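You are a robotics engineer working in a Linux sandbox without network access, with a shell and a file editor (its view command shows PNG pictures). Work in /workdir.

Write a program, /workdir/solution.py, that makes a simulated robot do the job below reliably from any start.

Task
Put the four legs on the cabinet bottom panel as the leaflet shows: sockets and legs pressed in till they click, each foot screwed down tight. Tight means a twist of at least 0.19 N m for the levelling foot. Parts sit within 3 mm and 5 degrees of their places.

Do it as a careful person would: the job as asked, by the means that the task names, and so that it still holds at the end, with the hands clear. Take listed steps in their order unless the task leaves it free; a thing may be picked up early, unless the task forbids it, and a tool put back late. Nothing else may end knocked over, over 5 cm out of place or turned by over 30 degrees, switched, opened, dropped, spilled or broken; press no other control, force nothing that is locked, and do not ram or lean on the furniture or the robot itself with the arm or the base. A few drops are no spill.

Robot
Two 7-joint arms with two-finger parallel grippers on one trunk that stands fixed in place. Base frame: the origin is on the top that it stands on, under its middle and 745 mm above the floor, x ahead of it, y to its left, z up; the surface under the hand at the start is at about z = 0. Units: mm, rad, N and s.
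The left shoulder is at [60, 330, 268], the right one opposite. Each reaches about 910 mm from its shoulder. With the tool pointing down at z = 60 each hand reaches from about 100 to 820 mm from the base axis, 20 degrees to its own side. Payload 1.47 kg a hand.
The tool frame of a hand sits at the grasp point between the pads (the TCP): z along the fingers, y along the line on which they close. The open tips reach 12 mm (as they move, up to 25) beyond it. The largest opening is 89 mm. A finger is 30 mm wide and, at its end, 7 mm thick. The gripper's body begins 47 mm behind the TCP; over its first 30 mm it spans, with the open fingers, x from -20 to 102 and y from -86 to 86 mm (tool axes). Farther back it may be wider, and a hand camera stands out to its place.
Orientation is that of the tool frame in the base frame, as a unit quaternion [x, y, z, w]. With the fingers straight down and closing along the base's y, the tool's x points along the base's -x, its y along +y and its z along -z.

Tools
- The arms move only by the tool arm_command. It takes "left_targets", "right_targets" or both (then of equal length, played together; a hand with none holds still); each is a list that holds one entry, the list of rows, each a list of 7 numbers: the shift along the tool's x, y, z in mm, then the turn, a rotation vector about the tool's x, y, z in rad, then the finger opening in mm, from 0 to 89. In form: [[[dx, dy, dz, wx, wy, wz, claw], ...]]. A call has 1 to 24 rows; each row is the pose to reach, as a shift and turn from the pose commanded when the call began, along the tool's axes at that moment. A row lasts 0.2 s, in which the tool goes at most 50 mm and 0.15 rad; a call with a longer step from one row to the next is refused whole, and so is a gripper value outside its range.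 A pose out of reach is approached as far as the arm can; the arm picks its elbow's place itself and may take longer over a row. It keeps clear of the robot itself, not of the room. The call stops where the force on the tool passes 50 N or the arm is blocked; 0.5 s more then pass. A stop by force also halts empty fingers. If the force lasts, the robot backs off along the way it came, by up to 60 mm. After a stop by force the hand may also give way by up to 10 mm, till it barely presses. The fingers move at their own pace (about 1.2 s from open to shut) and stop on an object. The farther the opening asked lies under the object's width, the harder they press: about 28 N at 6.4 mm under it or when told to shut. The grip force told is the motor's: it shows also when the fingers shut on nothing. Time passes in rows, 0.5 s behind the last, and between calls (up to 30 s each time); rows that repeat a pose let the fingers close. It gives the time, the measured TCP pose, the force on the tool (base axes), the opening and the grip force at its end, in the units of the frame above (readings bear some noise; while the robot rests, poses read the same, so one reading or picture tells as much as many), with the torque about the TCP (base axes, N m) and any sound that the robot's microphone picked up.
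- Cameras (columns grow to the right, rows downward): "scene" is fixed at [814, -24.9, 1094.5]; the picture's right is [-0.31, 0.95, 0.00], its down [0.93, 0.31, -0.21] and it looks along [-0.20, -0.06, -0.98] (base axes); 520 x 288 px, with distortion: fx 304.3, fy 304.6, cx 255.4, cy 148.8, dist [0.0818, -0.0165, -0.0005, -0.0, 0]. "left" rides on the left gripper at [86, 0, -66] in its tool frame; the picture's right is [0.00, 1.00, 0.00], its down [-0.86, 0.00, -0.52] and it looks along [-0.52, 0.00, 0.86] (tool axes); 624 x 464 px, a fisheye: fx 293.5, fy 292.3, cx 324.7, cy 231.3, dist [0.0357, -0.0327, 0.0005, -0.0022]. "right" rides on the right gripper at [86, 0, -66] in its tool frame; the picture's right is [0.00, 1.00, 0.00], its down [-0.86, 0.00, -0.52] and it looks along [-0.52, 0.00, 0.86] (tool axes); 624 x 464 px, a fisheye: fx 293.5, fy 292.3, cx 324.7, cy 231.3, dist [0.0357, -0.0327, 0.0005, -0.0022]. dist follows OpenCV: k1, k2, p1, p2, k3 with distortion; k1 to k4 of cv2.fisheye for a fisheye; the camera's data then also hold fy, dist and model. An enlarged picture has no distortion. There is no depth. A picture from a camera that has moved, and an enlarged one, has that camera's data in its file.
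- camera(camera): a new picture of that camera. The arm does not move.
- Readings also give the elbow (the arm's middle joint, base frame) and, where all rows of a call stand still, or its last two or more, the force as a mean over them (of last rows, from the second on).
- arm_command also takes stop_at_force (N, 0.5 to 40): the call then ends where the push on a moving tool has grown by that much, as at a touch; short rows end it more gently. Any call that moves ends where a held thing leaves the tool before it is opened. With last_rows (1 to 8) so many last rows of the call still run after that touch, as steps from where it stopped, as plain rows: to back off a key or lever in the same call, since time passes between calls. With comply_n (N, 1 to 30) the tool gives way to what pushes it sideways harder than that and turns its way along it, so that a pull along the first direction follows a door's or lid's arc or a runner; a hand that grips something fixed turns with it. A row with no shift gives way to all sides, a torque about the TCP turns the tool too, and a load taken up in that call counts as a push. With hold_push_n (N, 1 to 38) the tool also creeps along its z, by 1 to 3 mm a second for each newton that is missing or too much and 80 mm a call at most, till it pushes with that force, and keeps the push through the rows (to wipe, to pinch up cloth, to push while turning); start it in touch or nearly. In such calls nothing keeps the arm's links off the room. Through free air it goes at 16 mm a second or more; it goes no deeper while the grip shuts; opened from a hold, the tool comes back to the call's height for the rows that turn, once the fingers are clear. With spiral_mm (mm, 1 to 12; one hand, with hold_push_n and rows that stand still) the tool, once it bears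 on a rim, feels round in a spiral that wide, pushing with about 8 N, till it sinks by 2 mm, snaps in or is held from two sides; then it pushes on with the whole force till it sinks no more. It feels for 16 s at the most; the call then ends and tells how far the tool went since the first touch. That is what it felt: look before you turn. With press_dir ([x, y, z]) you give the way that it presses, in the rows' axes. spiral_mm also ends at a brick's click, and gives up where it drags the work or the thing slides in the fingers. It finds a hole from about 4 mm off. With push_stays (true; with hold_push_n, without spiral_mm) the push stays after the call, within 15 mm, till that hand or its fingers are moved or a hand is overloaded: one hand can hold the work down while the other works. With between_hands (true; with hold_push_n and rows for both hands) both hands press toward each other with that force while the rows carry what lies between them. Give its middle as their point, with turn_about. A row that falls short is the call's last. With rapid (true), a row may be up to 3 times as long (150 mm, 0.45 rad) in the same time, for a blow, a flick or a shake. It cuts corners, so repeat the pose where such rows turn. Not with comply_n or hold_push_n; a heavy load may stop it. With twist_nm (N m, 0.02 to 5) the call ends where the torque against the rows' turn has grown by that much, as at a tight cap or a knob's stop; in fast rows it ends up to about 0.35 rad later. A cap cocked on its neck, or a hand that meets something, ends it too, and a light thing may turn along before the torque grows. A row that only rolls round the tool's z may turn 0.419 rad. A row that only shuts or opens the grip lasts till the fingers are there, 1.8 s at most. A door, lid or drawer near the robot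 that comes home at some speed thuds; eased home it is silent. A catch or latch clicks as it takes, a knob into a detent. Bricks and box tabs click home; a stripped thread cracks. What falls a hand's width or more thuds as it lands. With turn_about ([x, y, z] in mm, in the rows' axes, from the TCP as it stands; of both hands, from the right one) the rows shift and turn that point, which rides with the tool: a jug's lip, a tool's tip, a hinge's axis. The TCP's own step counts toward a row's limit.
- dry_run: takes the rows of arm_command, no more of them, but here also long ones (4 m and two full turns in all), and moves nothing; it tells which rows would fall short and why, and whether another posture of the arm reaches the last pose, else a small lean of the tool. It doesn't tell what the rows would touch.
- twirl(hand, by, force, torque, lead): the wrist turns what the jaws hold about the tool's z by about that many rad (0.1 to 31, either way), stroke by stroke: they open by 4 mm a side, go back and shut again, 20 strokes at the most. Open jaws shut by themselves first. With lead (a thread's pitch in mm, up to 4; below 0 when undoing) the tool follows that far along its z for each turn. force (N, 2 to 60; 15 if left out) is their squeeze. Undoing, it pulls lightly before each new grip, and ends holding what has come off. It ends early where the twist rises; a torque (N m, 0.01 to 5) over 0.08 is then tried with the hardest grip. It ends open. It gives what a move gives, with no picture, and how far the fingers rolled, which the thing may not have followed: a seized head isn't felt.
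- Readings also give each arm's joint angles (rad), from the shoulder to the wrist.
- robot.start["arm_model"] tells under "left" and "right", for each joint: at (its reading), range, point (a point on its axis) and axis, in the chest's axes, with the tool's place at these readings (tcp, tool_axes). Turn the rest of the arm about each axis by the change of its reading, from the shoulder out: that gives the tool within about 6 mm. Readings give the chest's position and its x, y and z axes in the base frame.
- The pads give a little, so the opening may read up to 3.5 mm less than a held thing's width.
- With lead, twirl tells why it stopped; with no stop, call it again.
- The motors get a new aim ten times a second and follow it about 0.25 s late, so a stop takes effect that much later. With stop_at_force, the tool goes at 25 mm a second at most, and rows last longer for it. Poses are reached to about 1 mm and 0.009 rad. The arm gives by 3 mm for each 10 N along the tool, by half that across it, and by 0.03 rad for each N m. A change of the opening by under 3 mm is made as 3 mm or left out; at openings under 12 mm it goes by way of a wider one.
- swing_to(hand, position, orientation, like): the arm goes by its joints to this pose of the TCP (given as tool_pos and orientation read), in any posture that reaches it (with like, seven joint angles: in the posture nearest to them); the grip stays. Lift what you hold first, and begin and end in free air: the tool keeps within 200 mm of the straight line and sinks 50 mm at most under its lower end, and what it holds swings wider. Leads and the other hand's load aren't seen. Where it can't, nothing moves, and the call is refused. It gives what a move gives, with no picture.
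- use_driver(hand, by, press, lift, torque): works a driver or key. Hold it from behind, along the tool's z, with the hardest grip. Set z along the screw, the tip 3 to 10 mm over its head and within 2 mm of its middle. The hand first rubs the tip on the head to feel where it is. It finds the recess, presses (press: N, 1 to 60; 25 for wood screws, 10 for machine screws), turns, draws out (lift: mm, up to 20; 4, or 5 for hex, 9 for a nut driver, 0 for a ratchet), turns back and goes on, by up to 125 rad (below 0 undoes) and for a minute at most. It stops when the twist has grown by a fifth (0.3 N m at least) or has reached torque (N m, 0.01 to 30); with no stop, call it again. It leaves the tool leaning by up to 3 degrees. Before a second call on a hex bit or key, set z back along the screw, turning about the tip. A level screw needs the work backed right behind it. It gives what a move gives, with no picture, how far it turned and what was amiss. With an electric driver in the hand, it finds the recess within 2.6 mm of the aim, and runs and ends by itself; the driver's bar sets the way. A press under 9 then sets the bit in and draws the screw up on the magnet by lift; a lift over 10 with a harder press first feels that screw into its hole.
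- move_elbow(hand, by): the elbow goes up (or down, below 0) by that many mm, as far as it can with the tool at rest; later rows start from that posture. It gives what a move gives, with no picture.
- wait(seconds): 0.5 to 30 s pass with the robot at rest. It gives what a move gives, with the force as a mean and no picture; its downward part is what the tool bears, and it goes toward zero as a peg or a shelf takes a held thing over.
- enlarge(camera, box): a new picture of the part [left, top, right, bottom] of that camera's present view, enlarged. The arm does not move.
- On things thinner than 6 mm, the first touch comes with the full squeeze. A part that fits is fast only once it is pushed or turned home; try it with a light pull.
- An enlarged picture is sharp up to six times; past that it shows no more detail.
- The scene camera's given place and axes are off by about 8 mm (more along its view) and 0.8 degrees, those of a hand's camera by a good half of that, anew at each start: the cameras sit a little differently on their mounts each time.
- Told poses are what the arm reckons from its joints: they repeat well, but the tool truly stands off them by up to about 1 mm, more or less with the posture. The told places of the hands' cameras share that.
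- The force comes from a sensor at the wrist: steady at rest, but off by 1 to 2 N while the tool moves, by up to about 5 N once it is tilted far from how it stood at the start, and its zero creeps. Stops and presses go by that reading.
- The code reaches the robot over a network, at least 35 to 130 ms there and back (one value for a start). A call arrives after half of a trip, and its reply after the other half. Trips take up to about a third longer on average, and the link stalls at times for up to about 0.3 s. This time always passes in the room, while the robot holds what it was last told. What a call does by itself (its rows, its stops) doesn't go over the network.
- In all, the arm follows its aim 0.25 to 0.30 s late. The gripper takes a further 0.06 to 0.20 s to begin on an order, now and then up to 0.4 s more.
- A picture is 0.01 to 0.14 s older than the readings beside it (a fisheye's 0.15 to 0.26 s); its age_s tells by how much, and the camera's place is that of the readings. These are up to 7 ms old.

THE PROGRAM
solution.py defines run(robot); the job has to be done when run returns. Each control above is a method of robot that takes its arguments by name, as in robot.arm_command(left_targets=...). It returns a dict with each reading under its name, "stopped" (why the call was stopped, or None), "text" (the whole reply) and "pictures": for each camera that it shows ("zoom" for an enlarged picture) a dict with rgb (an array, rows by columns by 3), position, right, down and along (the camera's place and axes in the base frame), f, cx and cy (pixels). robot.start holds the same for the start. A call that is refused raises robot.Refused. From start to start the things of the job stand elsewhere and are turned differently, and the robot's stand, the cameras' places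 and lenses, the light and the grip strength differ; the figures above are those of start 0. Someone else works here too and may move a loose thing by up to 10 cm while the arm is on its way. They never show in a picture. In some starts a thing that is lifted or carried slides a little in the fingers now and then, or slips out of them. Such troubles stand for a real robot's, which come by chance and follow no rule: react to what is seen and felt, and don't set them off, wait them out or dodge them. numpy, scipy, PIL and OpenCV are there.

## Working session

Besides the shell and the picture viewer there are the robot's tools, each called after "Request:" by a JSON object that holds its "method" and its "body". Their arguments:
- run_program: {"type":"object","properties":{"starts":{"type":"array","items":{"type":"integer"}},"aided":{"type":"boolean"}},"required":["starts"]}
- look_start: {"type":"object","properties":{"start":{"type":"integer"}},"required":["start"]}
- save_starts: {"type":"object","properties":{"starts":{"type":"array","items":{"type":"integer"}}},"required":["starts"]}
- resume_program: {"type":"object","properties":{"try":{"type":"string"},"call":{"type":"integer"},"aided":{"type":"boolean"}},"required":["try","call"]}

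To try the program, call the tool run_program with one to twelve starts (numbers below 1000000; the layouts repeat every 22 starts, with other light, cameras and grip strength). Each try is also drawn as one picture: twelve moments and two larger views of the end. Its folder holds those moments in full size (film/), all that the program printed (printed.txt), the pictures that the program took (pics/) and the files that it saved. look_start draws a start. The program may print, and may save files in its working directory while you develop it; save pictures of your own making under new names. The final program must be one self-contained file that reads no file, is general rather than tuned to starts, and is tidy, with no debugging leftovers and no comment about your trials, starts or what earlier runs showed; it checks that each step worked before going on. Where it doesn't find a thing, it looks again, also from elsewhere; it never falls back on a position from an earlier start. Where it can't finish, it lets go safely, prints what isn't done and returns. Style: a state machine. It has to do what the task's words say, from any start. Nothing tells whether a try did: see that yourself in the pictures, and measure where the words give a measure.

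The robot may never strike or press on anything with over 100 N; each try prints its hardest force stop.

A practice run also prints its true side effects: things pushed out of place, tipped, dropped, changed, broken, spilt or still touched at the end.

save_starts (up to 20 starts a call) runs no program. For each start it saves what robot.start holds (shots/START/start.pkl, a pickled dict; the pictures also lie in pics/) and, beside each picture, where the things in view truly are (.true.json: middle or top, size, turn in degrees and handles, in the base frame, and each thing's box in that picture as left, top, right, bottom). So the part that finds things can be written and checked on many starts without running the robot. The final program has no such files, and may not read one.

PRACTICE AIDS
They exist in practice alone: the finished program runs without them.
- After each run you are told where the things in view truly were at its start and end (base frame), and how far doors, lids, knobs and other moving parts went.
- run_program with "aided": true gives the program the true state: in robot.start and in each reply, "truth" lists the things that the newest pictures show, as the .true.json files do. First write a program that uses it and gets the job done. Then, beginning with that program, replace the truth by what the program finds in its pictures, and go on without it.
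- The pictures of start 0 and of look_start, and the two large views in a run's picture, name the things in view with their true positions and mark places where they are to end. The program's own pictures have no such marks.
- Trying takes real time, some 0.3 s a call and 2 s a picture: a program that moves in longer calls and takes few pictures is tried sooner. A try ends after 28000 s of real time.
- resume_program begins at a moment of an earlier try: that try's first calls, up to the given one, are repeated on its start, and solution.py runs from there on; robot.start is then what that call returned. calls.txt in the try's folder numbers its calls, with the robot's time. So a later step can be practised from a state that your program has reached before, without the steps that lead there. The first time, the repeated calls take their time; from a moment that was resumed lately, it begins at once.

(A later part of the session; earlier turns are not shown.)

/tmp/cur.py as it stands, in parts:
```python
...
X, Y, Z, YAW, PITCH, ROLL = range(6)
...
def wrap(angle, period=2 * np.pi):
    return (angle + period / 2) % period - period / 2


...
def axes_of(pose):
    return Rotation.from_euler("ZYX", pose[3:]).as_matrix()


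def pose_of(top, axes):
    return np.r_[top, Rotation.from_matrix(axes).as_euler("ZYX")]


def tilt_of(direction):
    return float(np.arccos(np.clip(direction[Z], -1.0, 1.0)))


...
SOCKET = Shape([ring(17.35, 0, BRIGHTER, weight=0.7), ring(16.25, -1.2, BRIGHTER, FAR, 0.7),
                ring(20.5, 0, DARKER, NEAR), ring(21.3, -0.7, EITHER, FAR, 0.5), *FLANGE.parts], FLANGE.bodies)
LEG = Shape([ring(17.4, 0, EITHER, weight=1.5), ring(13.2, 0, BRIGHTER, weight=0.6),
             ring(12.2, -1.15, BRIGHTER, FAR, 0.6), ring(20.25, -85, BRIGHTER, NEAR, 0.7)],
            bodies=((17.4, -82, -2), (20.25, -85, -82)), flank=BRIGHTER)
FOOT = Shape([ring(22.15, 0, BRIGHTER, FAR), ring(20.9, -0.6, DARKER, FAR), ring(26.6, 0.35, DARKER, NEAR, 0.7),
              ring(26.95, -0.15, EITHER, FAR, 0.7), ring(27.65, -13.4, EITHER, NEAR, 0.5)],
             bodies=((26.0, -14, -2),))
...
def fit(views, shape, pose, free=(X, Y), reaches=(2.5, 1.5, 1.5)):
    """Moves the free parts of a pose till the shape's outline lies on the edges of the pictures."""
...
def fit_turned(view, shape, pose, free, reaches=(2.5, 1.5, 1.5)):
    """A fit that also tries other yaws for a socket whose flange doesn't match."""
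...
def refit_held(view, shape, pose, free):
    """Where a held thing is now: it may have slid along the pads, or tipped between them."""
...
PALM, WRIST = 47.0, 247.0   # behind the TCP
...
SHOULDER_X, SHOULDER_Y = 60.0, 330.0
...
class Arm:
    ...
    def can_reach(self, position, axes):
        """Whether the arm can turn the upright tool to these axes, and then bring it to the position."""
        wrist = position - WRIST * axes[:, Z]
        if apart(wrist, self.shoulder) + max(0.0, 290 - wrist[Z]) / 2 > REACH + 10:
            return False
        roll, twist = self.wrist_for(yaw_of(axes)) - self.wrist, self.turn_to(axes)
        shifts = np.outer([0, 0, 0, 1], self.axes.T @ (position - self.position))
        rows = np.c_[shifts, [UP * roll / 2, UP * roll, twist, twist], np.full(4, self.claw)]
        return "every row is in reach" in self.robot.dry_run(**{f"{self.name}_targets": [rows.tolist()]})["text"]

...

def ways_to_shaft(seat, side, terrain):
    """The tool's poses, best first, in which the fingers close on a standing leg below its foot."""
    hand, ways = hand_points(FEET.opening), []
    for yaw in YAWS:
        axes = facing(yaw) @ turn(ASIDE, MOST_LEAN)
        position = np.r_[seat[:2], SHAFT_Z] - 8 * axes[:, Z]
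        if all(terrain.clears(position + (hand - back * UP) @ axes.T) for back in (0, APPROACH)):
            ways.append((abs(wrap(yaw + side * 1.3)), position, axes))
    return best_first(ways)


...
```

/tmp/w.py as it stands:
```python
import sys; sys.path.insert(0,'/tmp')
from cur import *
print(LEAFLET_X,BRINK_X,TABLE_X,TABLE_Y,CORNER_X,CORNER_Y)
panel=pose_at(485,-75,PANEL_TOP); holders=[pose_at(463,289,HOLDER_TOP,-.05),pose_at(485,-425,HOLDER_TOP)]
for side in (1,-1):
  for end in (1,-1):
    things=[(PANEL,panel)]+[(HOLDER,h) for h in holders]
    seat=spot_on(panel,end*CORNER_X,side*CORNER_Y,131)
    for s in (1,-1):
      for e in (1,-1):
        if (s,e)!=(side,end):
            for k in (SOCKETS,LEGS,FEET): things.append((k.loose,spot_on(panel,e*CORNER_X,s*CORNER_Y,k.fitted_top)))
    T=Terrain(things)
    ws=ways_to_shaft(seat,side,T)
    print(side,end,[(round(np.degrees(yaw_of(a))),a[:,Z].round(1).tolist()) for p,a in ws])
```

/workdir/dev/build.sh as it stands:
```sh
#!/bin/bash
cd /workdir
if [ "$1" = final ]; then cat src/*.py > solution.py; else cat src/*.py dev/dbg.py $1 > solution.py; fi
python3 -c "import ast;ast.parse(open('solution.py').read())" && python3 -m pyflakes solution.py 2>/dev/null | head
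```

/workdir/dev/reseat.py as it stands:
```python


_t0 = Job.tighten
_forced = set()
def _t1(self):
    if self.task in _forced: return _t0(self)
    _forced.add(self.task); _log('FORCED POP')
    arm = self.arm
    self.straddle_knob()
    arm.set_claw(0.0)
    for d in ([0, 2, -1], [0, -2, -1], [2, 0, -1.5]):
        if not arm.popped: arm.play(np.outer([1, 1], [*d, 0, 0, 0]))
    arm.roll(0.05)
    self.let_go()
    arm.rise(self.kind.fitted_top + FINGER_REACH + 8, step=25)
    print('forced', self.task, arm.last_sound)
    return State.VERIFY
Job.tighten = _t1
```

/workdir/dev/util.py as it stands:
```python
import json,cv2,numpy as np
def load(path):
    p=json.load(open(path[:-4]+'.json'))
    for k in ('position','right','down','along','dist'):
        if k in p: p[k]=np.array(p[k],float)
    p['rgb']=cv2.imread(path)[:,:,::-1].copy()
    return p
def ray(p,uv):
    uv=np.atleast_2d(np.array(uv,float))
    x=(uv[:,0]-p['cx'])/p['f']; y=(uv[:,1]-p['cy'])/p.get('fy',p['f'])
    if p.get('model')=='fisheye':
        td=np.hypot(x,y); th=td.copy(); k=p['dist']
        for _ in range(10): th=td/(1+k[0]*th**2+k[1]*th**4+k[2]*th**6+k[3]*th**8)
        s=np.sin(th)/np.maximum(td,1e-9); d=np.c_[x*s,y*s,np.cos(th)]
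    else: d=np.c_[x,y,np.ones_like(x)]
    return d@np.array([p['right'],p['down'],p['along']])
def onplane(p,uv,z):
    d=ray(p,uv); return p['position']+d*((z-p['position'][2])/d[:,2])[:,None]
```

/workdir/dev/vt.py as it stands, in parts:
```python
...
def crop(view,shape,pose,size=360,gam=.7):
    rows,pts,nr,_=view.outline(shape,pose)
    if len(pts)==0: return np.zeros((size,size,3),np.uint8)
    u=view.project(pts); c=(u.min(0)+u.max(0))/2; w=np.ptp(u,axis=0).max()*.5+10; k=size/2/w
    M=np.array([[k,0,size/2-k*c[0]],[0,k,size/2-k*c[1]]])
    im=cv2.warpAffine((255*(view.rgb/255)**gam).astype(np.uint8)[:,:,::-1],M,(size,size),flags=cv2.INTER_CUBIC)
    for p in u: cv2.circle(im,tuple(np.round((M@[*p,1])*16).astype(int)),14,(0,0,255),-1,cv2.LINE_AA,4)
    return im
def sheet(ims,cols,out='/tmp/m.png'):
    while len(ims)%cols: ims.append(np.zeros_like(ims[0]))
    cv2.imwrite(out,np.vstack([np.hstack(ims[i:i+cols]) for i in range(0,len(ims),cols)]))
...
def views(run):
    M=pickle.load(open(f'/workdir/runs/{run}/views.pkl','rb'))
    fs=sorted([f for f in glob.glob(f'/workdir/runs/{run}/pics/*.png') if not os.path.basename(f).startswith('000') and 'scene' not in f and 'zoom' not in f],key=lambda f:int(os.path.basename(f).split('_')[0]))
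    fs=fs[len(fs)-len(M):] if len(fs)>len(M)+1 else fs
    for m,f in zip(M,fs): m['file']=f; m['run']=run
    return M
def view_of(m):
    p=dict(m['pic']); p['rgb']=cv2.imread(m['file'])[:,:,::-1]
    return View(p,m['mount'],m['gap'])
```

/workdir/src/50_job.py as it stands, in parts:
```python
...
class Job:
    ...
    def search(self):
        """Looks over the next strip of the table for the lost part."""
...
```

```bash
cd /workdir; cat src/30_vision.py | sed -n 1,215p; cat src/20_shapes.py
```

```text
# ---------------------------------------------------------------- seeing

CAMERA_IN_TOOL = np.array([86.0, 0.0, -66.0])
CAMERA_AXES_IN_TOOL = np.array([[0.0, 1.0, 0.0], [-0.8562, 0.0, -0.5167], [-0.5167, 0.0, 0.8562]])


class View:
    """A picture of a hand camera. mount is that camera's shift and turn off its told place."""

    def __init__(self, picture, mount, gap):
        u, _, vt = np.linalg.svd(np.array([picture["right"], picture["down"], picture["along"]], float))
        self.told_axes, self.told_origin = u @ vt, np.array(picture["position"], float)
        self.focal = np.array([picture["f"], picture["fy"]])
        self.centre = np.array([picture["cx"], picture["cy"]])
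        self.dist = np.array(picture["dist"], float)
        self.gap = gap
        self.set_mount(mount)
        self.rgb = np.asarray(picture["rgb"], np.float32)
        soft = cv2.GaussianBlur(self.rgb, (0, 0), 0.7)
        soft /= np.percentile(soft, 90)
        self.channels = {"light": soft.mean(2), "wood": soft[..., 0] - soft[..., 2],
                         "glow": cv2.GaussianBlur(soft.mean(2), (0, 0), 1.5) + 0.12,
                         "unknown": np.ones(soft.shape[:2], np.float32)}

    def set_mount(self, mount):
        self.origin = self.told_origin + mount[:3] @ self.told_axes
        self.axes = Rotation.from_rotvec(mount[3:]).as_matrix().T @ self.told_axes

    def project(self, points):
        ahead = (points - self.origin) @ self.axes.T
        off_axis = np.hypot(ahead[..., 0], ahead[..., 1]) + 1e-9
        angle = np.arctan2(off_axis, ahead[..., 2])
        bent = angle * np.polyval([*self.dist[::-1], 1.0], angle ** 2)
        return self.centre + self.focal * ahead[..., :2] * (bent / off_axis)[..., None]

    def in_tool(self, point):
        """A point in the tool's frame, reckoned from the camera alone, which repeats best."""
        return CAMERA_IN_TOOL + (point - self.told_origin) @ self.told_axes.T @ CAMERA_AXES_IN_TOOL

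    def shows(self, points):
        """Which points lie in the picture, and neither behind a finger nor behind the gripper's body."""
        pixels = self.project(points)
        inside = (np.linalg.norm(pixels - self.centre, axis=-1) < 295) & (pixels[..., 1] > 4) & (pixels[..., 1] < 410)
        eye = self.in_tool(self.origin)
        sight = self.in_tool(points) - eye + 1e-9
        for side in (1, -1):
            box = np.array([[-17, side * (self.gap / 2 - 0.5), -47], [17, side * (self.gap / 2 + 30), 26]])
            cuts = np.sort([(box[0] - eye) / sight, (box[1] - eye) / sight], 0)
            inside &= cuts[0].max(-1) > np.minimum(cuts[1].min(-1), 1.0)
        return inside

    def blank(self, shape, pose):
        """Leaves a known part, or the rim of a known board, out of all matching."""
        corners = np.round(self.project(pose[:3] + shape.points @ axes_of(pose).T)).astype(np.int32)
        if shape.bodies:
            lines = [cv2.convexHull(corners)]
            cv2.fillPoly(self.channels["unknown"], lines, 0)
        else:
            lines = np.split(corners, len(shape.parts))
        cv2.polylines(self.channels["unknown"], lines, True, 0, 4)

    def sample(self, channel, pixels, order=1):
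        return ndimage.map_coordinates(self.channels[channel], [pixels[..., 1], pixels[..., 0]],
                                       order=order, mode="nearest")

    def outline(self, shape, pose):
        """The shape's edges in view: their rows, places in the base frame and normals in the picture."""
        axes = axes_of(pose)
        rows = shape.edges(axes.T @ (self.origin - pose[:3]))
        points = pose[:3] + rows[:, :3] @ axes.T
        shown = self.shows(points)
        rows, points = rows[shown], points[shown]
        pixels = self.project(points)
        along = self.project(points + 0.1 * rows[:, 6:9] @ axes.T) - pixels
        across = self.project(points + 0.1 * rows[:, 3:6] @ axes.T) - pixels
        normals = along[:, ::-1] * [1, -1] / (np.linalg.norm(along, axis=1)[:, None] + 1e-12)
        normals *= np.where(np.sum(normals * across, 1) < 0, -1, 1)[:, None]
        return rows, points, normals, shown.mean()


FAINT_EDGE = 0.012   # the least change a pixel that counts as an edge


@dataclass
class Match:
    pose: np.ndarray
    share: float   # of the outline that lies on edges of the picture
    extent: float = 0.0   # how many of its points are in view

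    @property
    def evidence(self):
        return (self.share - 0.3) * self.extent


def search(view, shape, pose, span, step=1.0, rises=(0.0,)):
    """The shift of a pose, within span and by one of the rises, at which the outline shows most clearly."""
    rows, points, normals, _ = view.outline(shape, pose)
    if len(rows) < 12:
        return pose
    steps = np.arange(-span, span + 0.1, step)
    shifts = np.array([[dx, dy, dz] for dx in steps for dy in steps for dz in rises])
    pixels = view.project(points + shifts[:, None])
    slope = view.sample(shape.channel, pixels + normals) - view.sample(shape.channel, pixels - normals)
    slope = np.where(rows[:, 9] == EITHER, np.abs(slope), slope * rows[:, 9]) / view.sample("glow", pixels)
    score = (slope / (np.abs(slope) + 0.1)) @ rows[:, 11]
    return pose + np.r_[shifts[score.argmax()], 0, 0, 0]


def nearest_edges(view, channel, pixels, normals, change, reach):
    """How far along each normal the picture's nearest clear edge lies, and how strong it is."""
    offsets = np.arange(-reach - 1.0, reach + 1.01, 0.25)
    profile = view.sample(channel, pixels[:, None] + normals[:, None] * offsets[:, None], order=3)
    slope = np.gradient(profile, 0.25, axis=1) / view.sample("glow", pixels)[:, None]
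    slope = np.where(change[:, None] == EITHER, np.abs(slope), slope * change[:, None])
    left, middle, right = slope[:, :-2], slope[:, 1:-1], slope[:, 2:]
    peaks = np.where((middle >= left) & (middle > right) & (middle > 0), middle, 0.0)
    best = (np.sqrt(peaks) * np.exp(-0.5 * (offsets[1:-1] / (0.7 * reach)) ** 2)).argmax(1)
    pick = np.arange(len(best)), best
    bend = np.minimum(left[pick] - 2 * middle[pick] + right[pick], -1e-9)
    return offsets[1:-1][best] + np.clip(0.125 * (left[pick] - right[pick]) / bend, -0.2, 0.2), peaks[pick]


class Trace:
    """The picture's edges that lie nearest to a shape's outline."""

    def __init__(self, view, shape, pose, reach):
        rows, points, self.normals, in_view = view.outline(shape, pose)
        self.view, self.points, self.weights = view, rows[:, :3], rows[:, 11]
        self.usable = len(rows) >= 12 and in_view > 0.3
        if self.usable:
            pixels = view.project(points)
            offsets, self.strength = nearest_edges(view, shape.channel, pixels, self.normals, rows[:, 9], reach)
            self.found = pixels + self.normals * offsets[:, None]
            self.strength *= view.sample("unknown", self.found)
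            self.trust = self.weights * np.clip(self.strength / (3 * FAINT_EDGE) - 0.2, 0, 1)

    def misses(self, pose):
        pixels = self.view.project(pose[:3] + self.points @ axes_of(pose).T)
        return np.sum((pixels - self.found) * self.normals, 1)

    def share(self, pose):
        on_edge = (np.abs(self.misses(pose)) < 0.8) & (self.strength > FAINT_EDGE)
        return float(on_edge @ self.weights / self.weights.sum())


def fit(views, shape, pose, free=(X, Y), reaches=(2.5, 1.5, 1.5)):
    """Moves the free parts of a pose till the shape's outline lies on the edges of the pictures."""
    units = np.diag([1, 1, 1, 0.02, 0.02, 0.02])[list(free)]

    def misses_at(guess):
        return np.concatenate([trace.misses(guess) for trace in traces])

    for reach in reaches:
        traces = [trace for trace in (Trace(view, shape, pose, reach) for view in views) if trace.usable]
        if not traces:
            return Match(pose, 0.0)
        trust = np.concatenate([trace.trust for trace in traces])
        slopes = (np.array([misses_at(pose + 0.01 * unit) for unit in units]) - misses_at(pose)) / 0.01
        for _ in range(6):
            misses = misses_at(pose)
            weighted = slopes * trust / (1 + (misses / (0.3 * reach)) ** 2)
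            pose = pose - np.linalg.solve(weighted @ slopes.T + 0.05 * np.eye(len(units)), weighted @ misses) @ units
    return Match(pose, np.mean([trace.share(pose) for trace in traces]), sum(trace.weights.sum() for trace in traces))


def fit_turned(view, shape, pose, free, reaches=(2.5, 1.5, 1.5)):
    """A fit that also tries other yaws for a socket whose flange doesn't match."""
    def flange_share(match):
        trace = Trace(view, FLANGE, match.pose, 1.5)
        return trace.share(match.pose) if trace.usable else 0.0

    first = fit([view], shape, pose, free, reaches)
    if shape is not SOCKET or YAW not in free or flange_share(first) > 0.7:
        return first
    turns = np.outer(np.radians(np.arange(-84, 90, 12)), np.eye(6)[YAW])
    best = max((fit([view], shape, first.pose + yaw, free, reaches) for yaw in turns), key=flange_share)
    return best if flange_share(best) > max(0.7, flange_share(first) + 0.2) else first


def locate(view, shape, pose, span, free=(X, Y), rises=(0.0,)):
    return fit_turned(view, shape, search(view, shape, pose, span, rises=rises), free)


def refit_held(view, shape, pose, free):
    """Where a held thing is now: it may have slid along the pads, or tipped between them."""
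    free, reaches = (*free, Z), (3, 2, 1.5, 1.5)
    best = fit_turned(view, shape, pose, (*free, PITCH), reaches)
    if best.share < 0.62:
        for pitch in np.radians([0, -5, 5, -10, 10, -16, 16, -22, 22]):
            tipped = pose + pitch * np.eye(6)[PITCH]
            start = search(view, shape, tipped, 8, 2.0, np.arange(-12.0, 5.0, 2.0))
            best = max(best, fit([view], shape, start, (*free, PITCH), reaches), key=lambda match: match.share)
    if abs(best.pose[PITCH] - pose[PITCH]) < 0.02:
        return fit([view], shape, np.r_[best.pose[:PITCH], pose[PITCH:]], free)
    return best


TABLE_X, TABLE_Y, MAP_STEP = (170.0, 830.0), (-800.0, 700.0), 3.0


def table_grid(z):
    xs, ys = np.meshgrid(np.arange(*TABLE_X, MAP_STEP), np.arange(*TABLE_Y, MAP_STEP), indexing="ij")
    return np.stack([xs, ys, np.full(xs.shape, z)], -1)


def fit_board(view, shape, rough):
    near = search(view, shape, rough, 21, 1.5, (-12, -8, -4, 0, 4, 8, 12))
    return fit([view], shape, near, (X, Y, Z, YAW), (6, 4, 2.5, 2))


def find_boards(view, shape, half, top):
    """The places, best first, where a rectangular board stands out from the table."""
    ground = table_grid(top)
    shown = view.shows(ground).astype(np.float32)
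    plan = view.sample(shape.channel, view.project(ground)).astype(np.float32) * shown
# ---------------------------------------------------------------- shapes

BRIGHTER, DARKER, EITHER = 1, -1, 0   # how the picture changes outward across an edge
NEAR, FAR, ALL = 1, -1, 0             # on which side of a thing an edge shows


def edge_rows(points, outward, tangent, change, side=ALL, weight=1.0):
    """One row for each point of an edge: place, outward, tangent, change, side, weight."""
    count = len(points)
    return np.c_[points, np.broadcast_to(outward, (count, 3)), np.broadcast_to(tangent, (count, 3)),
                 np.tile([change, side, weight], (count, 1))]


def ring(radius, z, change, side=ALL, weight=1.0, x=0.0, y=0.0, count=48):
    angles = np.arange(count) * 2 * np.pi / count
    outward = np.c_[np.cos(angles), np.sin(angles), np.zeros(count)]
    return edge_rows(radius * outward + [x, y, z], outward, np.cross(UP, outward), change, side, weight)


def border(half_x, half_y, z, change, side=ALL, corner=0.0, count=16):
    """The outline of a rectangle with rounded corners."""
    points, outward = [], []
    half = np.array([half_x, half_y, 0.0])
    for quarter in range(4):
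        normal = turn(UP, quarter * np.pi / 2)[:, 0]
        along = np.cross(UP, normal)
        straight = abs(along @ half) - corner
        for share in np.linspace(-0.94, 0.94, count):
            points.append(normal * half + along * share * straight)
            outward.append(normal)
        for angle in np.linspace(0.2, 1.37, 5 if corner else 0):
            slant = np.cos(angle) * normal + np.sin(angle) * along
            points.append((normal + along) * (half - corner) + corner * slant)
            outward.append(slant)
    return edge_rows(np.array(points) + z * UP, outward, np.cross(UP, outward), change, side)


@dataclass
class Shape:
    """The edges of a thing, and the round bodies (radius, low z, high z) that can hide them."""
    parts: list
    bodies: tuple = ()
    flank: int = None
    channel: str = "light"

    @property
    def points(self):
        return np.vstack(self.parts)[:, :3]

    def edges(self, eye):
        """The rows of the edges that an eye at this place in the shape's axes sees."""
        rows = np.vstack(self.parts + self.flanks(eye))
        points, sight = rows[:, :3], eye - rows[:, :3]
        seen = np.sign(np.sum(rows[:, 3:6] * sight, 1)) * rows[:, 10] >= 0
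        rise = np.where(np.abs(sight[:, 2]) < 1e-6, 1e-6, sight[:, 2])
        nearest = -np.sum(points[:, :2] * sight[:, :2], 1) / np.sum(sight[:, :2] ** 2 + 1e-9, 1)
        for radius, low, high in self.bodies:
            enter, leave = np.sort([(low - points[:, 2]) / rise, (high - points[:, 2]) / rise], 0)
            enter = np.maximum(enter, 0.0)
            passing = points[:, :2] + sight[:, :2] * np.clip(nearest, enter, leave)[:, None]
            seen &= (leave <= enter) | (np.linalg.norm(passing, axis=1) > radius - 0.3)
        return rows[seen]

    def flanks(self, eye):
        """The lines along which the round bodies stand out from their background."""
        lines = []
        for radius, low, high in self.bodies if self.flank is not None else ():
            distance = np.hypot(eye[0], eye[1])
            if distance < 2 * radius or high - low < 8:
                continue
            heights = np.arange(low + 2, high, 3.0)
            for sign in (1, -1):
                angle = np.arctan2(eye[1], eye[0]) + sign * np.arccos(radius / distance)
                outward = np.array([np.cos(angle), np.sin(angle), 0.0])
                lines.append(edge_rows(radius * outward + np.outer(heights, UP), outward, UP, self.flank))
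        return lines


PANEL_TOP, PANEL_HALF = 18.0, (132.0, 230.0)
HOLDER_TOP, HOLDER_HALF = 22.0, (135.0, 90.0)
CORNER_X, CORNER_Y, PIN_Y, HOLE_RADIUS = 80.0, 170.0, 16.0, 4.8
SLOT_Y = 46.0

PANEL = Shape([border(*PANEL_HALF, 0, DARKER, count=30)])
HOLDER = Shape([border(*HOLDER_HALF, 0, DARKER, FAR), border(*HOLDER_HALF, -HOLDER_TOP, DARKER, NEAR)],
               channel="wood")
BARE_PANEL = Shape([border(*PANEL_HALF, 0, DARKER, FAR, count=30)]
                   + [ring(HOLE_RADIUS, 0, BRIGHTER, x=x, y=y + pin, count=16) for x in (-CORNER_X, CORNER_X)
                      for y in (-CORNER_Y, CORNER_Y) for pin in (-PIN_Y, PIN_Y)])
HOLE_PAIR = Shape([ring(HOLE_RADIUS, 0, BRIGHTER, y=y, count=24) for y in (-PIN_Y, PIN_Y)])
FLANGE_FRONT = Shape([border(25.6, 29.3, -28, BRIGHTER, NEAR, 13, 10)])
FLANGE = Shape([border(26, 28.9, -23, BRIGHTER, FAR, 13, 10), *FLANGE_FRONT.parts], bodies=((21.5, -23, -2),))
SOCKET = Shape([ring(17.35, 0, BRIGHTER, weight=0.7), ring(16.25, -1.2, BRIGHTER, FAR, 0.7),
                ring(20.5, 0, DARKER, NEAR), ring(21.3, -0.7, EITHER, FAR, 0.5), *FLANGE.parts], FLANGE.bodies)
LEG = Shape([ring(17.4, 0, EITHER, weight=1.5), ring(13.2, 0, BRIGHTER, weight=0.6),
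             ring(12.2, -1.15, BRIGHTER, FAR, 0.6), ring(20.25, -85, BRIGHTER, NEAR, 0.7)],
            bodies=((17.4, -82, -2), (20.25, -85, -82)), flank=BRIGHTER)
FOOT = Shape([ring(22.15, 0, BRIGHTER, FAR), ring(20.9, -0.6, DARKER, FAR), ring(26.6, 0.35, DARKER, NEAR, 0.7),
              ring(26.95, -0.15, EITHER, FAR, 0.7), ring(27.65, -13.4, EITHER, NEAR, 0.5)],
             bodies=((26.0, -14, -2),))

# The same parts as they look from any side, for one that has fallen.
LOOSE_SOCKET = Shape([ring(21.3, -0.5, EITHER, count=32), ring(16.8, 0, BRIGHTER, count=32)]
                     + [border(26, 29, z, EITHER, ALL, 13, 5) for z in (-23, -28)]
                     + [ring(4.5, -39, EITHER, weight=0.5, y=y, count=8) for y in (-PIN_Y, PIN_Y)],
                     bodies=((21.5, -23, -0.5), (25.5, -28, -23)), flank=EITHER)
LOOSE_LEG = Shape([ring(17.4, 0, EITHER, count=32), ring(12.7, 0, BRIGHTER, count=24),
                   ring(20.25, -82, EITHER, count=32), ring(20.25, -85, EITHER, count=32),
                   ring(15.7, -105, EITHER, count=32)],
                  bodies=((17.4, -82, 0), (20.25, -85, -82), (16.0, -105, -85)), flank=EITHER)
LOOSE_FOOT = Shape([ring(27.3, -0.3, EITHER), ring(21.5, 0, EITHER, weight=0.5, count=24), ring(27.6, -13.6, EITHER),
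                    ring(11.5, -42.5, EITHER, count=24)],
                   bodies=((27.3, -13.6, -0.3), (11.8, -42.5, -18)), flank=EITHER)
```

```bash
cd /workdir; cat > /tmp/h1.py <<'EOF'
exec(open('/workdir/dev/vt.py').read())
M=views('086_start316')
ims=[]
for n in (37,38,39,41,46,47):
    m=M[n]; v=view_of(m)
    if m['hold'] is None: pose=m['part'].copy()
    else:
        off,ax=M[38 if n<43 else 46]['hold']
        pose=pose_of(m['position']+m['axes']@off,m['axes']@ax)
    f=fit([v],LEG,pose,(X,Y,Z)); print(n,(f.pose-pose)[:3],f.share)
    ims.append(crop(v,LEG,pose,420))
sheet(ims,3)
EOF
python3 /tmp/h1.py
```

```text
37 [-0.12 -0.08 -0.48] 0.8135964912280708
38 [ 0.51 -0.65  0.12] 0.6129234629861986
39 [ 0.51 -0.82  0.29] 0.5840652446675034
41 [ 0.39 -0.95  0.22] 0.5803011292346303
46 [ 0.36 -0.08  0.53] 0.6474278544542037
47 [-0.02 -0.37  0.07] 0.6537013801756592
```

View /tmp/m.png

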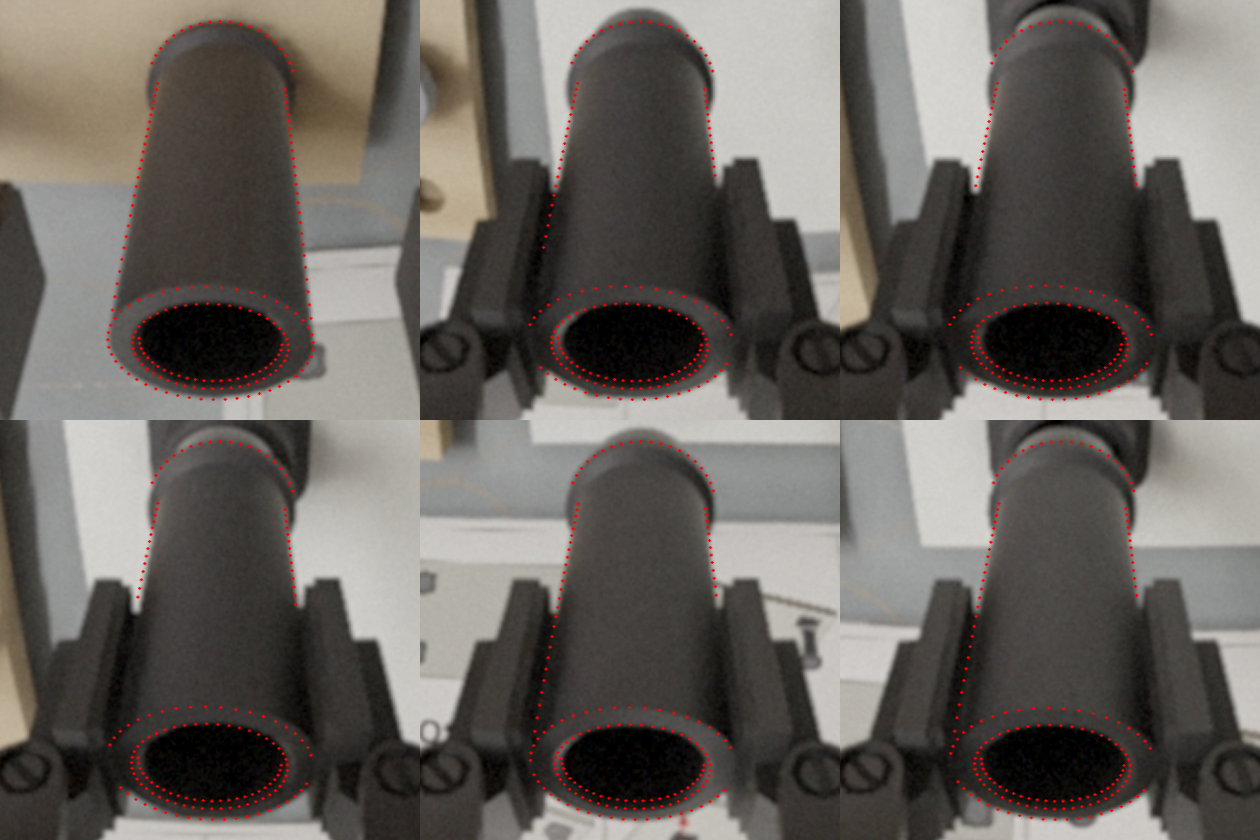

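```bash
cd /workdir; nproc; cat > /tmp/h2.py <<'EOF'
import os; os.environ['OMP_NUM_THREADS']='1'; os.environ['OPENBLAS_NUM_THREADS']='1'
exec(open('/workdir/dev/vt.py').read())
cv2.setNumThreads(1)
from multiprocessing import Pool
SH={'socket':(SOCKET,(X,Y,YAW),19.5),'leg':(LEG,(X,Y),52.5),'foot':(FOOT,(X,Y),21.25)}
def one(run):
    out=[]
    try: M=views(run)
    except Exception as e: return out
    good=None
    for m in M:
        if m['state']=='grip': good=None; grip=m
        if m['state'] not in('aim','align') or m['hold'] is None or m['gap']<20 or 'file' not in m: continue
        kind=m['task'].split()[-1]; shape,free,h=SH[kind]
        if good is None: good=m['hold']
        off,ax=good
        pose=pose_of(m['position']+m['axes']@off,m['axes']@ax)
        if tilt_of(axes_of(pose)[:,Z])>.15: continue
        mid=pose[:3]-h*axes_of(pose)[:,Z]
        T=[t for t in m['truth'] if t[0].split()[-1]==kind]
        if not T: continue
        t=min(T,key=lambda t:np.linalg.norm(np.array(t[1])-mid))
        v=view_of(m); fr=(*free,Z); reaches=(3,2,1.5,1.5)
        f0=fit_turned(v,shape,pose,fr,reaches); f1=fit_turned(v,shape,pose,(*fr,PITCH),reaches)
        alts=[]
        if f1.share<.66 or np.linalg.norm(np.array(t[1])-mid)>3:
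          for pitch in np.radians([0,-5,5,-10,10,-16,16,-22,22]):
            st=search(v,shape,pose+pitch*np.eye(6)[PITCH],8,2.0,np.arange(-12.,5,2))
            alts.append(fit([v],shape,st,(*fr,PITCH),reaches))
        out.append(dict(run=run,n=m['n'],call=m['call'],kind=kind,pose=pose,true=np.array(t[1])-mid,tilt=t[3],f0=(f0.pose-pose,f0.share),f1=(f1.pose-pose,f1.share),alts=[(a.pose-pose,a.share) for a in alts]))
    return out
runs=[r.split('/')[-2] for r in sorted(glob.glob('/workdir/runs/0[5-8]*/views.pkl'))]
with Pool(os.cpu_count()) as p: R=sum(p.map(one,runs,1),[])
pickle.dump(R,open('/tmp/held.pkl','wb')); print(len(runs),len(R))
EOF
time timeout 560 python3 /tmp/h2.py
```

```text
2
95 1673
real	2m24.432s
user	4m1.958s
sys	0m1.842s
```

```bash
cd /workdir; cat > /tmp/h3.py <<'EOF'
import pickle,numpy as np
np.set_printoptions(precision=1,suppress=True,linewidth=200)
R=pickle.load(open('/tmp/held.pkl','rb'))
for k in ('socket','leg','foot'):
    S=[r for r in R if r['kind']==k]
    still=[r for r in S if np.linalg.norm(r['true'][:2])<3 and abs(r['true'][2])<2 and r['tilt']<=1]
    print(k,len(S),len(still),'f0 share pct',np.percentile([r['f0'][1] for r in still],[0,1,5,50]).round(2), 'gain tipped',np.percentile([r['f1'][1]-r['f0'][1] for r in still],[50,95,99,100]).round(2),
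      'f1 pitch',np.percentile([abs(np.degrees(r['f1'][0][4])) for r in still],[50,95,99,100]))
    for r in S:
        b=max(r['alts'],key=lambda a:a[1]) if r['alts'] else r['f1']
        b=max([b,r['f1']],key=lambda a:a[1])
        st=any(r is s for s in still)
        moved=np.linalg.norm(b[0][:3])>2.5 or abs(b[0][4])>.03
        if (st and moved) or (not st and (np.linalg.norm(r['true'])>4 or r['tilt']>2)):
            print('  ','STILL' if st else 'moved',r['run'],r['call'],'true',r['true'],r['tilt'],'f0',r['f0'][0][:3],'%.2f'%r['f0'][1],'f1 %.1f %.2f'%(np.degrees(r['f1'][0][4]),r['f1'][1]),'best',b[0][:3],'%.1f %.2f'%(np.degrees(b[0][4]),b[1]))
EOF
python3 /tmp/h3.py | cut -c1-190 | head -120
```

```text
socket 669 649 f0 share pct [0.4 0.6 0.7 0.8] gain tipped [0.  0.  0.  0.2] f1 pitch [0.1 0.4 2.  3.4]
   moved 053_start24 147 true [-0.2  0.8 -0.5] 3 f0 [-1.4 -0.4 -1. ] 0.63 f1 -0.7 0.66 best [-1.6 -0.6 -0.2] -3.4 0.82
   moved 053_start24 149 true [ 0.5  0.5 -1.2] 4 f0 [-1.4 -0.3 -0.8] 0.58 f1 -0.8 0.64 best [-1.5 -0.3 -0.7] -0.8 0.64
   moved 056_start23 135 true [ 7.3  0.2 -8.1] 6 f0 [-0.   0.1  0. ] 0.15 f1 -4.0 0.16 best [ 3.8  0.2 -8.8] -4.9 0.59
   STILL 057_start27 409 true [-0.2  1.3 -1.6] 0 f0 [1.4 0.2 1. ] 0.44 f1 2.7 0.50 best [-0.4 -0.9 -2.4] 3.4 0.60
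   STILL 059_start43 199 true [-0.6  0.1  0.5] 0 f0 [-0.9  0.7  0.2] 0.75 f1 3.1 0.65 best [-0.6  0.9 -0.4] 3.1 0.66
   STILL 080_start315 137 true [-0.3  0.1  1.2] 0 f0 [-0.4  0.6  1. ] 0.82 f1 3.0 0.70 best [0.  0.7 0.4] 3.0 0.70
leg 530 520 f0 share pct [0.5 0.6 0.7 0.8] gain tipped [0.  0.  0.1 0.1] f1 pitch [0.1 0.5 0.9 1.1]
   STILL 050_start48 210 true [ 1.  -0.1  1.2] 1 f0 [ 1.1 -1.7  1.6] 0.72 f1 -0.0 0.72 best [ 1.1 -1.7  1.6] -0.0 0.72
   STILL 053_start24 313 true [ 1.1 -0.2 -0. ] 1 f0 [ 1.7 -1.5  1.6] 0.70 f1 -0.2 0.70 best [ 1.8 -1.5  1.7] -0.2 0.70
   STILL 059_start102 239 true [-0.4 -1.1  0.2] 0 f0 [ 0.1 -1.4 -0. ] 0.62 f1 -0.0 0.62 best [-3.3 -1.8 -2.6] 2.1 0.66
   moved 063_start202 214 true [ 0.5  0.9 -3.9] 1 f0 [ 0.4 -0.4 -0.4] 0.39 f1 -1.0 0.40 best [ 1.3 -0.9 -3.3] 0.9 0.66
   moved 080_start317 229 true [ 0.1 -0.4 -7.6] 1 f0 [-1.8 -0.7 -2.1] 0.34 f1 0.0 0.34 best [ 0.4 -1.2 -6.9] -0.2 0.79
   moved 080_start317 233 true [-0.2  0.6 -7.6] 1 f0 [0.8 0.2 0.4] 0.33 f1 -1.2 0.41 best [-1.  -0.6 -7.9] 0.5 0.74
   moved 080_start317 235 true [ 0.  -0.2 -7.1] 1 f0 [1.4 0.4 1.1] 0.36 f1 -1.0 0.38 best [-1.1 -0.5 -7.8] 0.5 0.75
   STILL 086_start316 168 true [ 0.2 -0.6 -0. ] 0 f0 [ 0.5 -0.8  0.3] 0.57 f1 -0.2 0.59 best [-4.1 -1.2 -2.9] 2.4 0.63
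   moved 086_start316 174 true [-0.3 -0.6  0.4] 4 f0 [ 0.2 -0.7 -0.1] 0.57 f1 -0.2 0.59 best [-5.6 -0.4 -1.9] -4.0 0.65
foot 474 470 f0 share pct [0.6 0.6 0.7 0.8] gain tipped [0.  0.  0.1 0.1] f1 pitch [0.4 0.7 1.  2.4]
   STILL 050_start54 489 true [1.2 0.6 1.2] 0 f0 [ 0.7 -0.   1.3] 0.63 f1 0.9 0.62 best [-6.4  0.2 -2.2] -2.1 0.63
   STILL 058_start60 476 true [0.8 0.9 0. ] 1 f0 [-0.3  0.  -0.4] 0.66 f1 0.3 0.66 best [-6.8 -0.  -3.3] -2.7 0.66
   STILL 064_start206 339 true [0.4 1.2 0.5] 0 f0 [-0.5 -0.1 -0.7] 0.64 f1 0.6 0.65 best [-6.5  0.1 -3.2] -2.0 0.65
   moved 080_start312 487 true [ 0.1 -0.5  0. ] 3 f0 [-0.3  0.4 -0.2] 0.70 f1 0.0 0.70 best [-0.3  0.4 -0.2] 0.0 0.70
   STILL 080_start313 498 true [-2.4 -0.   0.8] 1 f0 [-0.7  1.  -0.4] 0.62 f1 -2.0 0.64 best [-1.4  0.3  0.6] -3.9 0.65
   STILL 080_start321 425 true [-0.7  0.5  0.1] 0 f0 [-2.1  0.7  0. ] 0.81 f1 2.4 0.72 best [0.2 0.6 0.5] 2.4 0.72
```

```bash
cd /workdir; for r in runs/086_*; do echo $r; awk '/^RESEAT/{p=1;printf "%s %s: ",$3,$4} /^VERIFY/{if(p)print ""; p=0} p&&/ n(10|4|5) /&&!/hold_push/&&!/stop_at/{match($0,/j7 [-0-9.]+ e\[[^]]*\]/); printf "%s ", substr($0,RSTART+3,RLENGTH-3)}' $r/log.txt | sed 's/ e\[/[/g' | cut -c1-220; done; cat dev/kin.py | head -50
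```

```text
runs/086_start305
far left: -2.04[0.06 -0.09 0.26] -2.60[0.07 0.26 0.23] -2.03[0.07 -0.10 0.24] -0.51[0.13 0.22 0.38] 
near left: -2.28[0.14 0.12 -0.01] -2.52[0.14 0.36 0.01] -2.53[0.13 0.39 0.03] -2.27[0.10 0.12 0.03] -1.54[0.28 -0.12 0.29] 
far right: -2.13[-0.11 -0.05 -0.30] -2.50[-0.14 0.28 -0.27] -2.11[-0.13 -0.05 -0.28] -1.06[-0.02 0.01 0.00] 
near right: -1.36[0.41 -0.45 -0.27] -2.26[0.69 -0.26 -1.22] -2.83[0.47 0.47 -1.09] -2.26[0.69 -0.24 -1.22] -1.45[0.36 -0.48 -0.35] 0.00[0.06 -0.45 -0.09] 
runs/086_start313
far left: -2.04[0.04 -0.13 0.14] -2.55[0.04 0.23 0.13] -2.03[0.04 -0.14 0.13] -0.62[0.06 0.15 0.35] 
near left: -1.02[0.36 -0.19 0.22] -2.11[0.43 -0.34 -0.40] -2.57[0.44 0.07 -0.42] -2.09[0.40 -0.34 -0.37] -1.11[0.29 -0.29 0.19] 0.39[0.09 -0.30 0.36] 
far right: -2.05[0.19 -0.27 -0.30] -2.58[0.17 0.13 -0.34] -2.01[0.17 -0.29 -0.28] -0.68[0.01 -0.01 0.10] 
near right: 1.72[-0.02 -0.41 0.22] 2.58[0.14 0.25 0.74] 2.82[0.21 0.49 0.64] 2.83[0.24 0.51 0.61] 2.56[0.22 0.23 0.64] 1.83[0.01 -0.38 0.31] 0.33[0.25 -0.36 0.10] 
runs/086_start314
far left: -2.03[0.04 -0.13 0.13] -2.55[0.04 0.22 0.12] -2.02[0.04 -0.14 0.12] -0.62[0.06 0.14 0.34] 
near left: -2.35[0.20 0.12 -0.20] -2.60[0.17 0.40 -0.14] -2.33[0.15 0.12 -0.14] -1.65[0.31 -0.21 0.16] 
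far right: -2.09[-0.00 -0.10 -0.26] -2.50[-0.02 0.25 -0.25] -2.07[-0.02 -0.11 -0.25] -0.96[0.04 0.01 0.05] 
near right: -1.25[0.49 -0.42 -0.22] -2.12[0.73 -0.42 -1.10] -2.40[1.49 -0.42 -1.90] -2.11[0.73 -0.43 -1.10] -1.33[0.45 -0.46 -0.29] 0.12[0.15 -0.44 -0.03] 
runs/086_start316
far left: -2.04[0.04 -0.02 0.41] -2.63[0.08 0.32 0.35] -2.01[0.07 -0.04 0.37] -0.41[0.21 0.31 0.39] 
near left: -0.80[0.34 0.03 0.43] -2.08[0.34 -0.25 -0.01] -2.51[0.35 0.09 -0.01] -2.55[0.34 0.12 -0.00] -2.07[0.32 -0.26 0.00] -0.91[0.24 -0.11 0.44] 0.65[0.17 -0.11 0.51] 
far right: -2.15[-0.24 0.03 -0.28] -2.49[-0.27 0.33 -0.25] -2.14[-0.26 0.02 -0.27] -1.17[-0.09 0.02 -0.03] 
near right: -1.46[0.37 -0.47 -0.36] -2.35[1.02 -0.15 -1.67] -2.35[1.45 -0.56 -2.07] -2.35[1.04 -0.15 -1.68] -2.51[1.52 1.09 -2.16] -1.38[1.38 1.26 -2.17] 
import numpy as np, pickle
from scipy.spatial.transform import Rotation as Rot
def fk(m,q):
    R=np.eye(3); t=np.zeros(3); ax=[]; pt=[]
    for a,p,q0,qi in zip(m['axis'],m['point'],m['at'],q):
        a=np.array(a)/np.linalg.norm(a); p=np.array(p)
        ax.append(R@a); pt.append(R@p+t)
        Ri=Rot.from_rotvec(a*(qi-q0)).as_matrix()
        t=t+R@(p-Ri@p); R=R@Ri
    tcp=R@np.array(m['tcp'])+t
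    J=np.array([np.r_[np.cross(a,tcp-p)/1000,a] for a,p in zip(ax,pt)]).T
    return tcp+[0,0,267.9],R@np.array(m['tool_axes']).T,J,np.array(pt)+[0,0,267.9]
def ik(m,q,p,R,n=200):
    q=np.array(q,float)
    for i in range(n):
        t,Rm,J,_=fk(m,q)
        e=np.r_[(p-t)/1000,Rot.from_matrix(R@Rm.T).as_rotvec()]
        if np.linalg.norm(e)<1e-6: break
        e*=min(1,.03/np.linalg.norm(e))
        q+=np.linalg.pinv(J)@e
    return q
if __name__=='__main__':
    np.set_printoptions(precision=3,suppress=True,linewidth=200)
    m=pickle.load(open('shots/2/start.pkl','rb'))['arm_model']['left']
    q0=np.array([0.38, 0.358, 0.063, 1.775, -0.026, 1.011, 0.86])
    p,R,J,pt=fk(m,q0); print(p,R)
    for T in ([566,95,150],[405,95,150],[566,-5,150],[405,-5,150],[405,195,150],[566,195,150]):
      print(T)
      for sg in (1,-1):
        q=ik(m,q0,np.array(T,float),R); last=None
        for i in range(60):
            t,_,J,pt=fk(m,q); n=np.linalg.svd(J)[2][-1]
            n*=np.sign(n[2])*sg if last is None else np.sign(n@last); last=n
            if i%6==0: print('  ',q,'n7 %.3f'%n[6],'elbow',pt[3].round(),'roll',np.linalg.pinv(J)@[0,0,0,0,0,-1])
            q=ik(m,q+.06*n,np.array(T,float),R)
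        print()
      if T[0]==405: break
```

```bash
cd /workdir; python3 - <<'EOF'
s=open('src/45_parts.py').read()
s=s.replace('''def ways_to_shaft(seat, side, terrain):
    """The tool's poses, best first, in which the fingers close on a standing leg below its foot."""
''','''def ways_to_shaft(seat, side, terrain):
    """The tool's poses in which the fingers close on a standing leg below its foot. The best ones lean along
    the panel and keep the wrist from going far outside the shoulder, where the elbow would drop."""
''')
s=s.replace('''            ways.append((abs(wrap(yaw + side * 1.3)), position, axes))''','''            wrist = position - WRIST * axes[:, Z]
            ways.append((300 * abs(np.cos(yaw)) + abs(side * wrist[Y] - (SHOULDER_Y - 100)), position, axes))''')
open('src/45_parts.py','w').write(s)
s=open('src/30_vision.py').read()
a=s.index('def refit_held'); b=s.index('    if abs(best.pose[PITCH] - pose[PITCH]) < 0.02:')
s=s[:a]+'''def refit_held(view, shape, pose, free):
    """Where a held thing is now. That it has tipped between the pads, or slid far, has to show clearly."""
    free, reaches = (*free, Z), (3, 2, 1.5, 1.5)
    rivals = [(fit_turned(view, shape, pose, free, reaches), 0.0),
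              (fit_turned(view, shape, pose, (*free, PITCH), reaches), 0.03)]
    if all(match.share < 0.66 for match, _ in rivals):
        for pitch in np.radians([0, -5, 5, -10, 10, -16, 16, -22, 22]):
            start = search(view, shape, pose + pitch * np.eye(6)[PITCH], 8, 2.0, np.arange(-12.0, 5.0, 2.0))
            rivals.append((fit([view], shape, start, (*free, PITCH), reaches), 0.1))
    best, _ = max(rivals, key=lambda rival: rival[0].share - rival[1])
'''+s[b:]
open('src/30_vision.py','w').write(s)
EOF
cat src/*.py > /tmp/cur.py; python3 /tmp/w.py | cut -c1-150
cat > /tmp/h4.py <<'EOF'
import pickle,numpy as np
np.set_printoptions(precision=1,suppress=True,linewidth=200)
R=pickle.load(open('/tmp/held.pkl','rb'))
for r in R:
    riv=[(r['f0'],0),(r['f1'],.03)]
    if all(m[1]<.66 for m,_ in riv): riv+=[(a,.1) for a in r['alts']]
    b=max(riv,key=lambda x:x[0][1]-x[1])[0]
    if np.linalg.norm(b[0][:3])>2.8 or abs(b[0][4])>.02 or np.linalg.norm(r['true'])>3.2: print(r['kind'],r['run'],r['call'],r['true'],r['tilt'],b[0][:3],'%.1f %.2f'%(np.degrees(b[0][4]),b[1]))
EOF
python3 /tmp/h4.py; grep -h "cabinet bottom panel" -r shots/*/pics/000_scene.true.json -l | head -1; python3 - <<'EOF'
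import json,glob
for s in range(22):
    f=glob.glob(f'/workdir/shots/{s}/pics/*scene.true.json')
    t=json.load(open(f[0])); t=t if isinstance(t,list) else t.get('things',t)
    print(s,[x['centre'][:2] for x in t if 'panel' in x['name']],end='; ')
EOF
```

```text
340.0 695.0 (170.0, 830.0) (-800.0, 700.0) 80.0 170.0
1 1 [(-90, [-0.0, -0.9, -0.5]), (-120, [-0.4, -0.8, -0.5]), (-60, [0.4, -0.8, -0.5]), (90, [0.0, 0.9, -0.5]), (75, [0.2, 0.8, -0.5]), (105, [-0.2, 0.8
1 -1 [(-90, [-0.0, -0.9, -0.5]), (-120, [-0.4, -0.8, -0.5]), (90, [0.0, 0.9, -0.5]), (105, [-0.2, 0.8, -0.5]), (120, [-0.4, 0.8, -0.5])]
-1 1 [(-90, [-0.0, -0.9, -0.5]), (-75, [0.2, -0.8, -0.5]), (-105, [-0.2, -0.8, -0.5]), (-120, [-0.4, -0.8, -0.5]), (-60, [0.4, -0.8, -0.5]), (60, [0.4
-1 -1 [(-90, [-0.0, -0.9, -0.5]), (-105, [-0.2, -0.8, -0.5]), (-120, [-0.4, -0.8, -0.5]), (120, [-0.4, 0.8, -0.5])]
socket 053_start24 147 [-0.2  0.8 -0.5] 3 [-1.6 -0.6 -0.2] -3.4 0.82
socket 054_start25 218 [0.7 0.7 2.8] 1 [-1.   0.1 -0.5] 2.4 0.62
socket 054_start25 220 [0.7 0.7 2.9] 1 [-1.1 -0.1 -0.5] 2.3 0.65
socket 054_start25 223 [0.7 0.8 2.9] 1 [-0.7 -0.1 -1. ] 3.7 0.63
socket 054_start25 228 [0.8 1.6 2.1] 1 [-1.   0.  -0.9] 3.6 0.54
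socket 054_start25 230 [0.9 1.4 2.4] 1 [-0.6 -0.1 -0.7] 2.6 0.62
socket 054_start25 232 [1.  1.4 2.6] 1 [-0.7 -0.2 -1.2] 3.5 0.60
socket 054_start25 239 [1.  0.6 3.1] 0 [-1.1  0.1 -0.3] 2.1 0.61
socket 054_start25 241 [1.3 0.5 3.3] 0 [-1. -0.  0.] 1.7 0.60
socket 054_start25 246 [1.2 0.7 3. ] 0 [-1.1  0.  -0.2] 2.1 0.61
socket 054_start25 253 [0.4 0.6 2.6] 0 [-1.   0.3 -0.4] 2.0 0.61
socket 054_start25 257 [0.7 0.6 2.9] 0 [-1.2 -0.1 -0.4] 2.3 0.57
socket 054_start25 259 [1.  1.6 3. ] 1 [-0.9 -0.  -0.5] 2.4 0.61
socket 054_start25 266 [1.  1.3 2.6] 0 [-1.4  0.2 -0.9] 2.1 0.58
socket 054_start25 271 [1.  0.5 2.6] 0 [-2.4 -0.6 -1.6] 2.8 0.47
socket 054_start25 273 [1.1 0.8 2.9] 0 [-1.4 -0.1 -0.5] 1.9 0.55
socket 056_start23 135 [ 7.3  0.2 -8.1] 6 [ 3.8  0.2 -8.8] -4.9 0.59
socket 057_start27 409 [-0.2  1.3 -1.6] 0 [-0.4 -0.9 -2.4] 3.4 0.60
leg 063_start202 214 [ 0.5  0.9 -3.9] 1 [ 1.3 -0.9 -3.3] 0.9 0.66
leg 063_start202 217 [ 0.1  0.2 -3.6] 1 [-4.3 -0.5 -8.9] -1.3 0.53
socket 076_start45 221 [2.8 1.  2.2] 0 [ 0.4 -0.4  1.1] 0.0 0.84
socket 076_start45 223 [2.8 0.3 1.6] 0 [ 0.4 -0.4  1.4] 0.0 0.82
leg 080_start317 229 [ 0.1 -0.4 -7.6] 1 [ 0.4 -1.2 -6.9] -0.2 0.79
leg 080_start317 233 [-0.2  0.6 -7.6] 1 [-1.  -0.6 -7.9] 0.5 0.74
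leg 080_start317 235 [ 0.  -0.2 -7.1] 1 [-1.1 -0.5 -7.8] 0.5 0.75
shots/0/pics/000_scene.true.json
0 [[485.0, -75.0]]; 1 [[485.0, -175.0]]; 2 [[485.0, -75.0]]; 3 [[485.0, -75.0]]; 4 [[485.0, -75.0]]; 5 [[485.0, -75.0]]; 6 [[485.0, -75.0]]; 7 [[485.0, -75.0]]; 8 [[485.0, -175.0]]; 9 [[485.0, -75.0]]; 10 [[485.0, -75.0]]; 11 [[485.0, 25.0]]; 12 [[485.0, -75.0]]; 13 [[485.0, 25.0]]; 14 [[485.0, -125.0]]; 15 [[485.0, -75.0]]; 16 [[485.0, -75.0]]; 17 [[485.0, -75.0]]; 18 [[485.0, 25.0]]; 19 [[485.0, -125.0]]; 20 [[485.0, 25.0]]; 21 [[485.0, -75.0]]; 
```

```bash
cd /workdir; dev/build.sh dev/reseat.py
```

```text
(no output)
```

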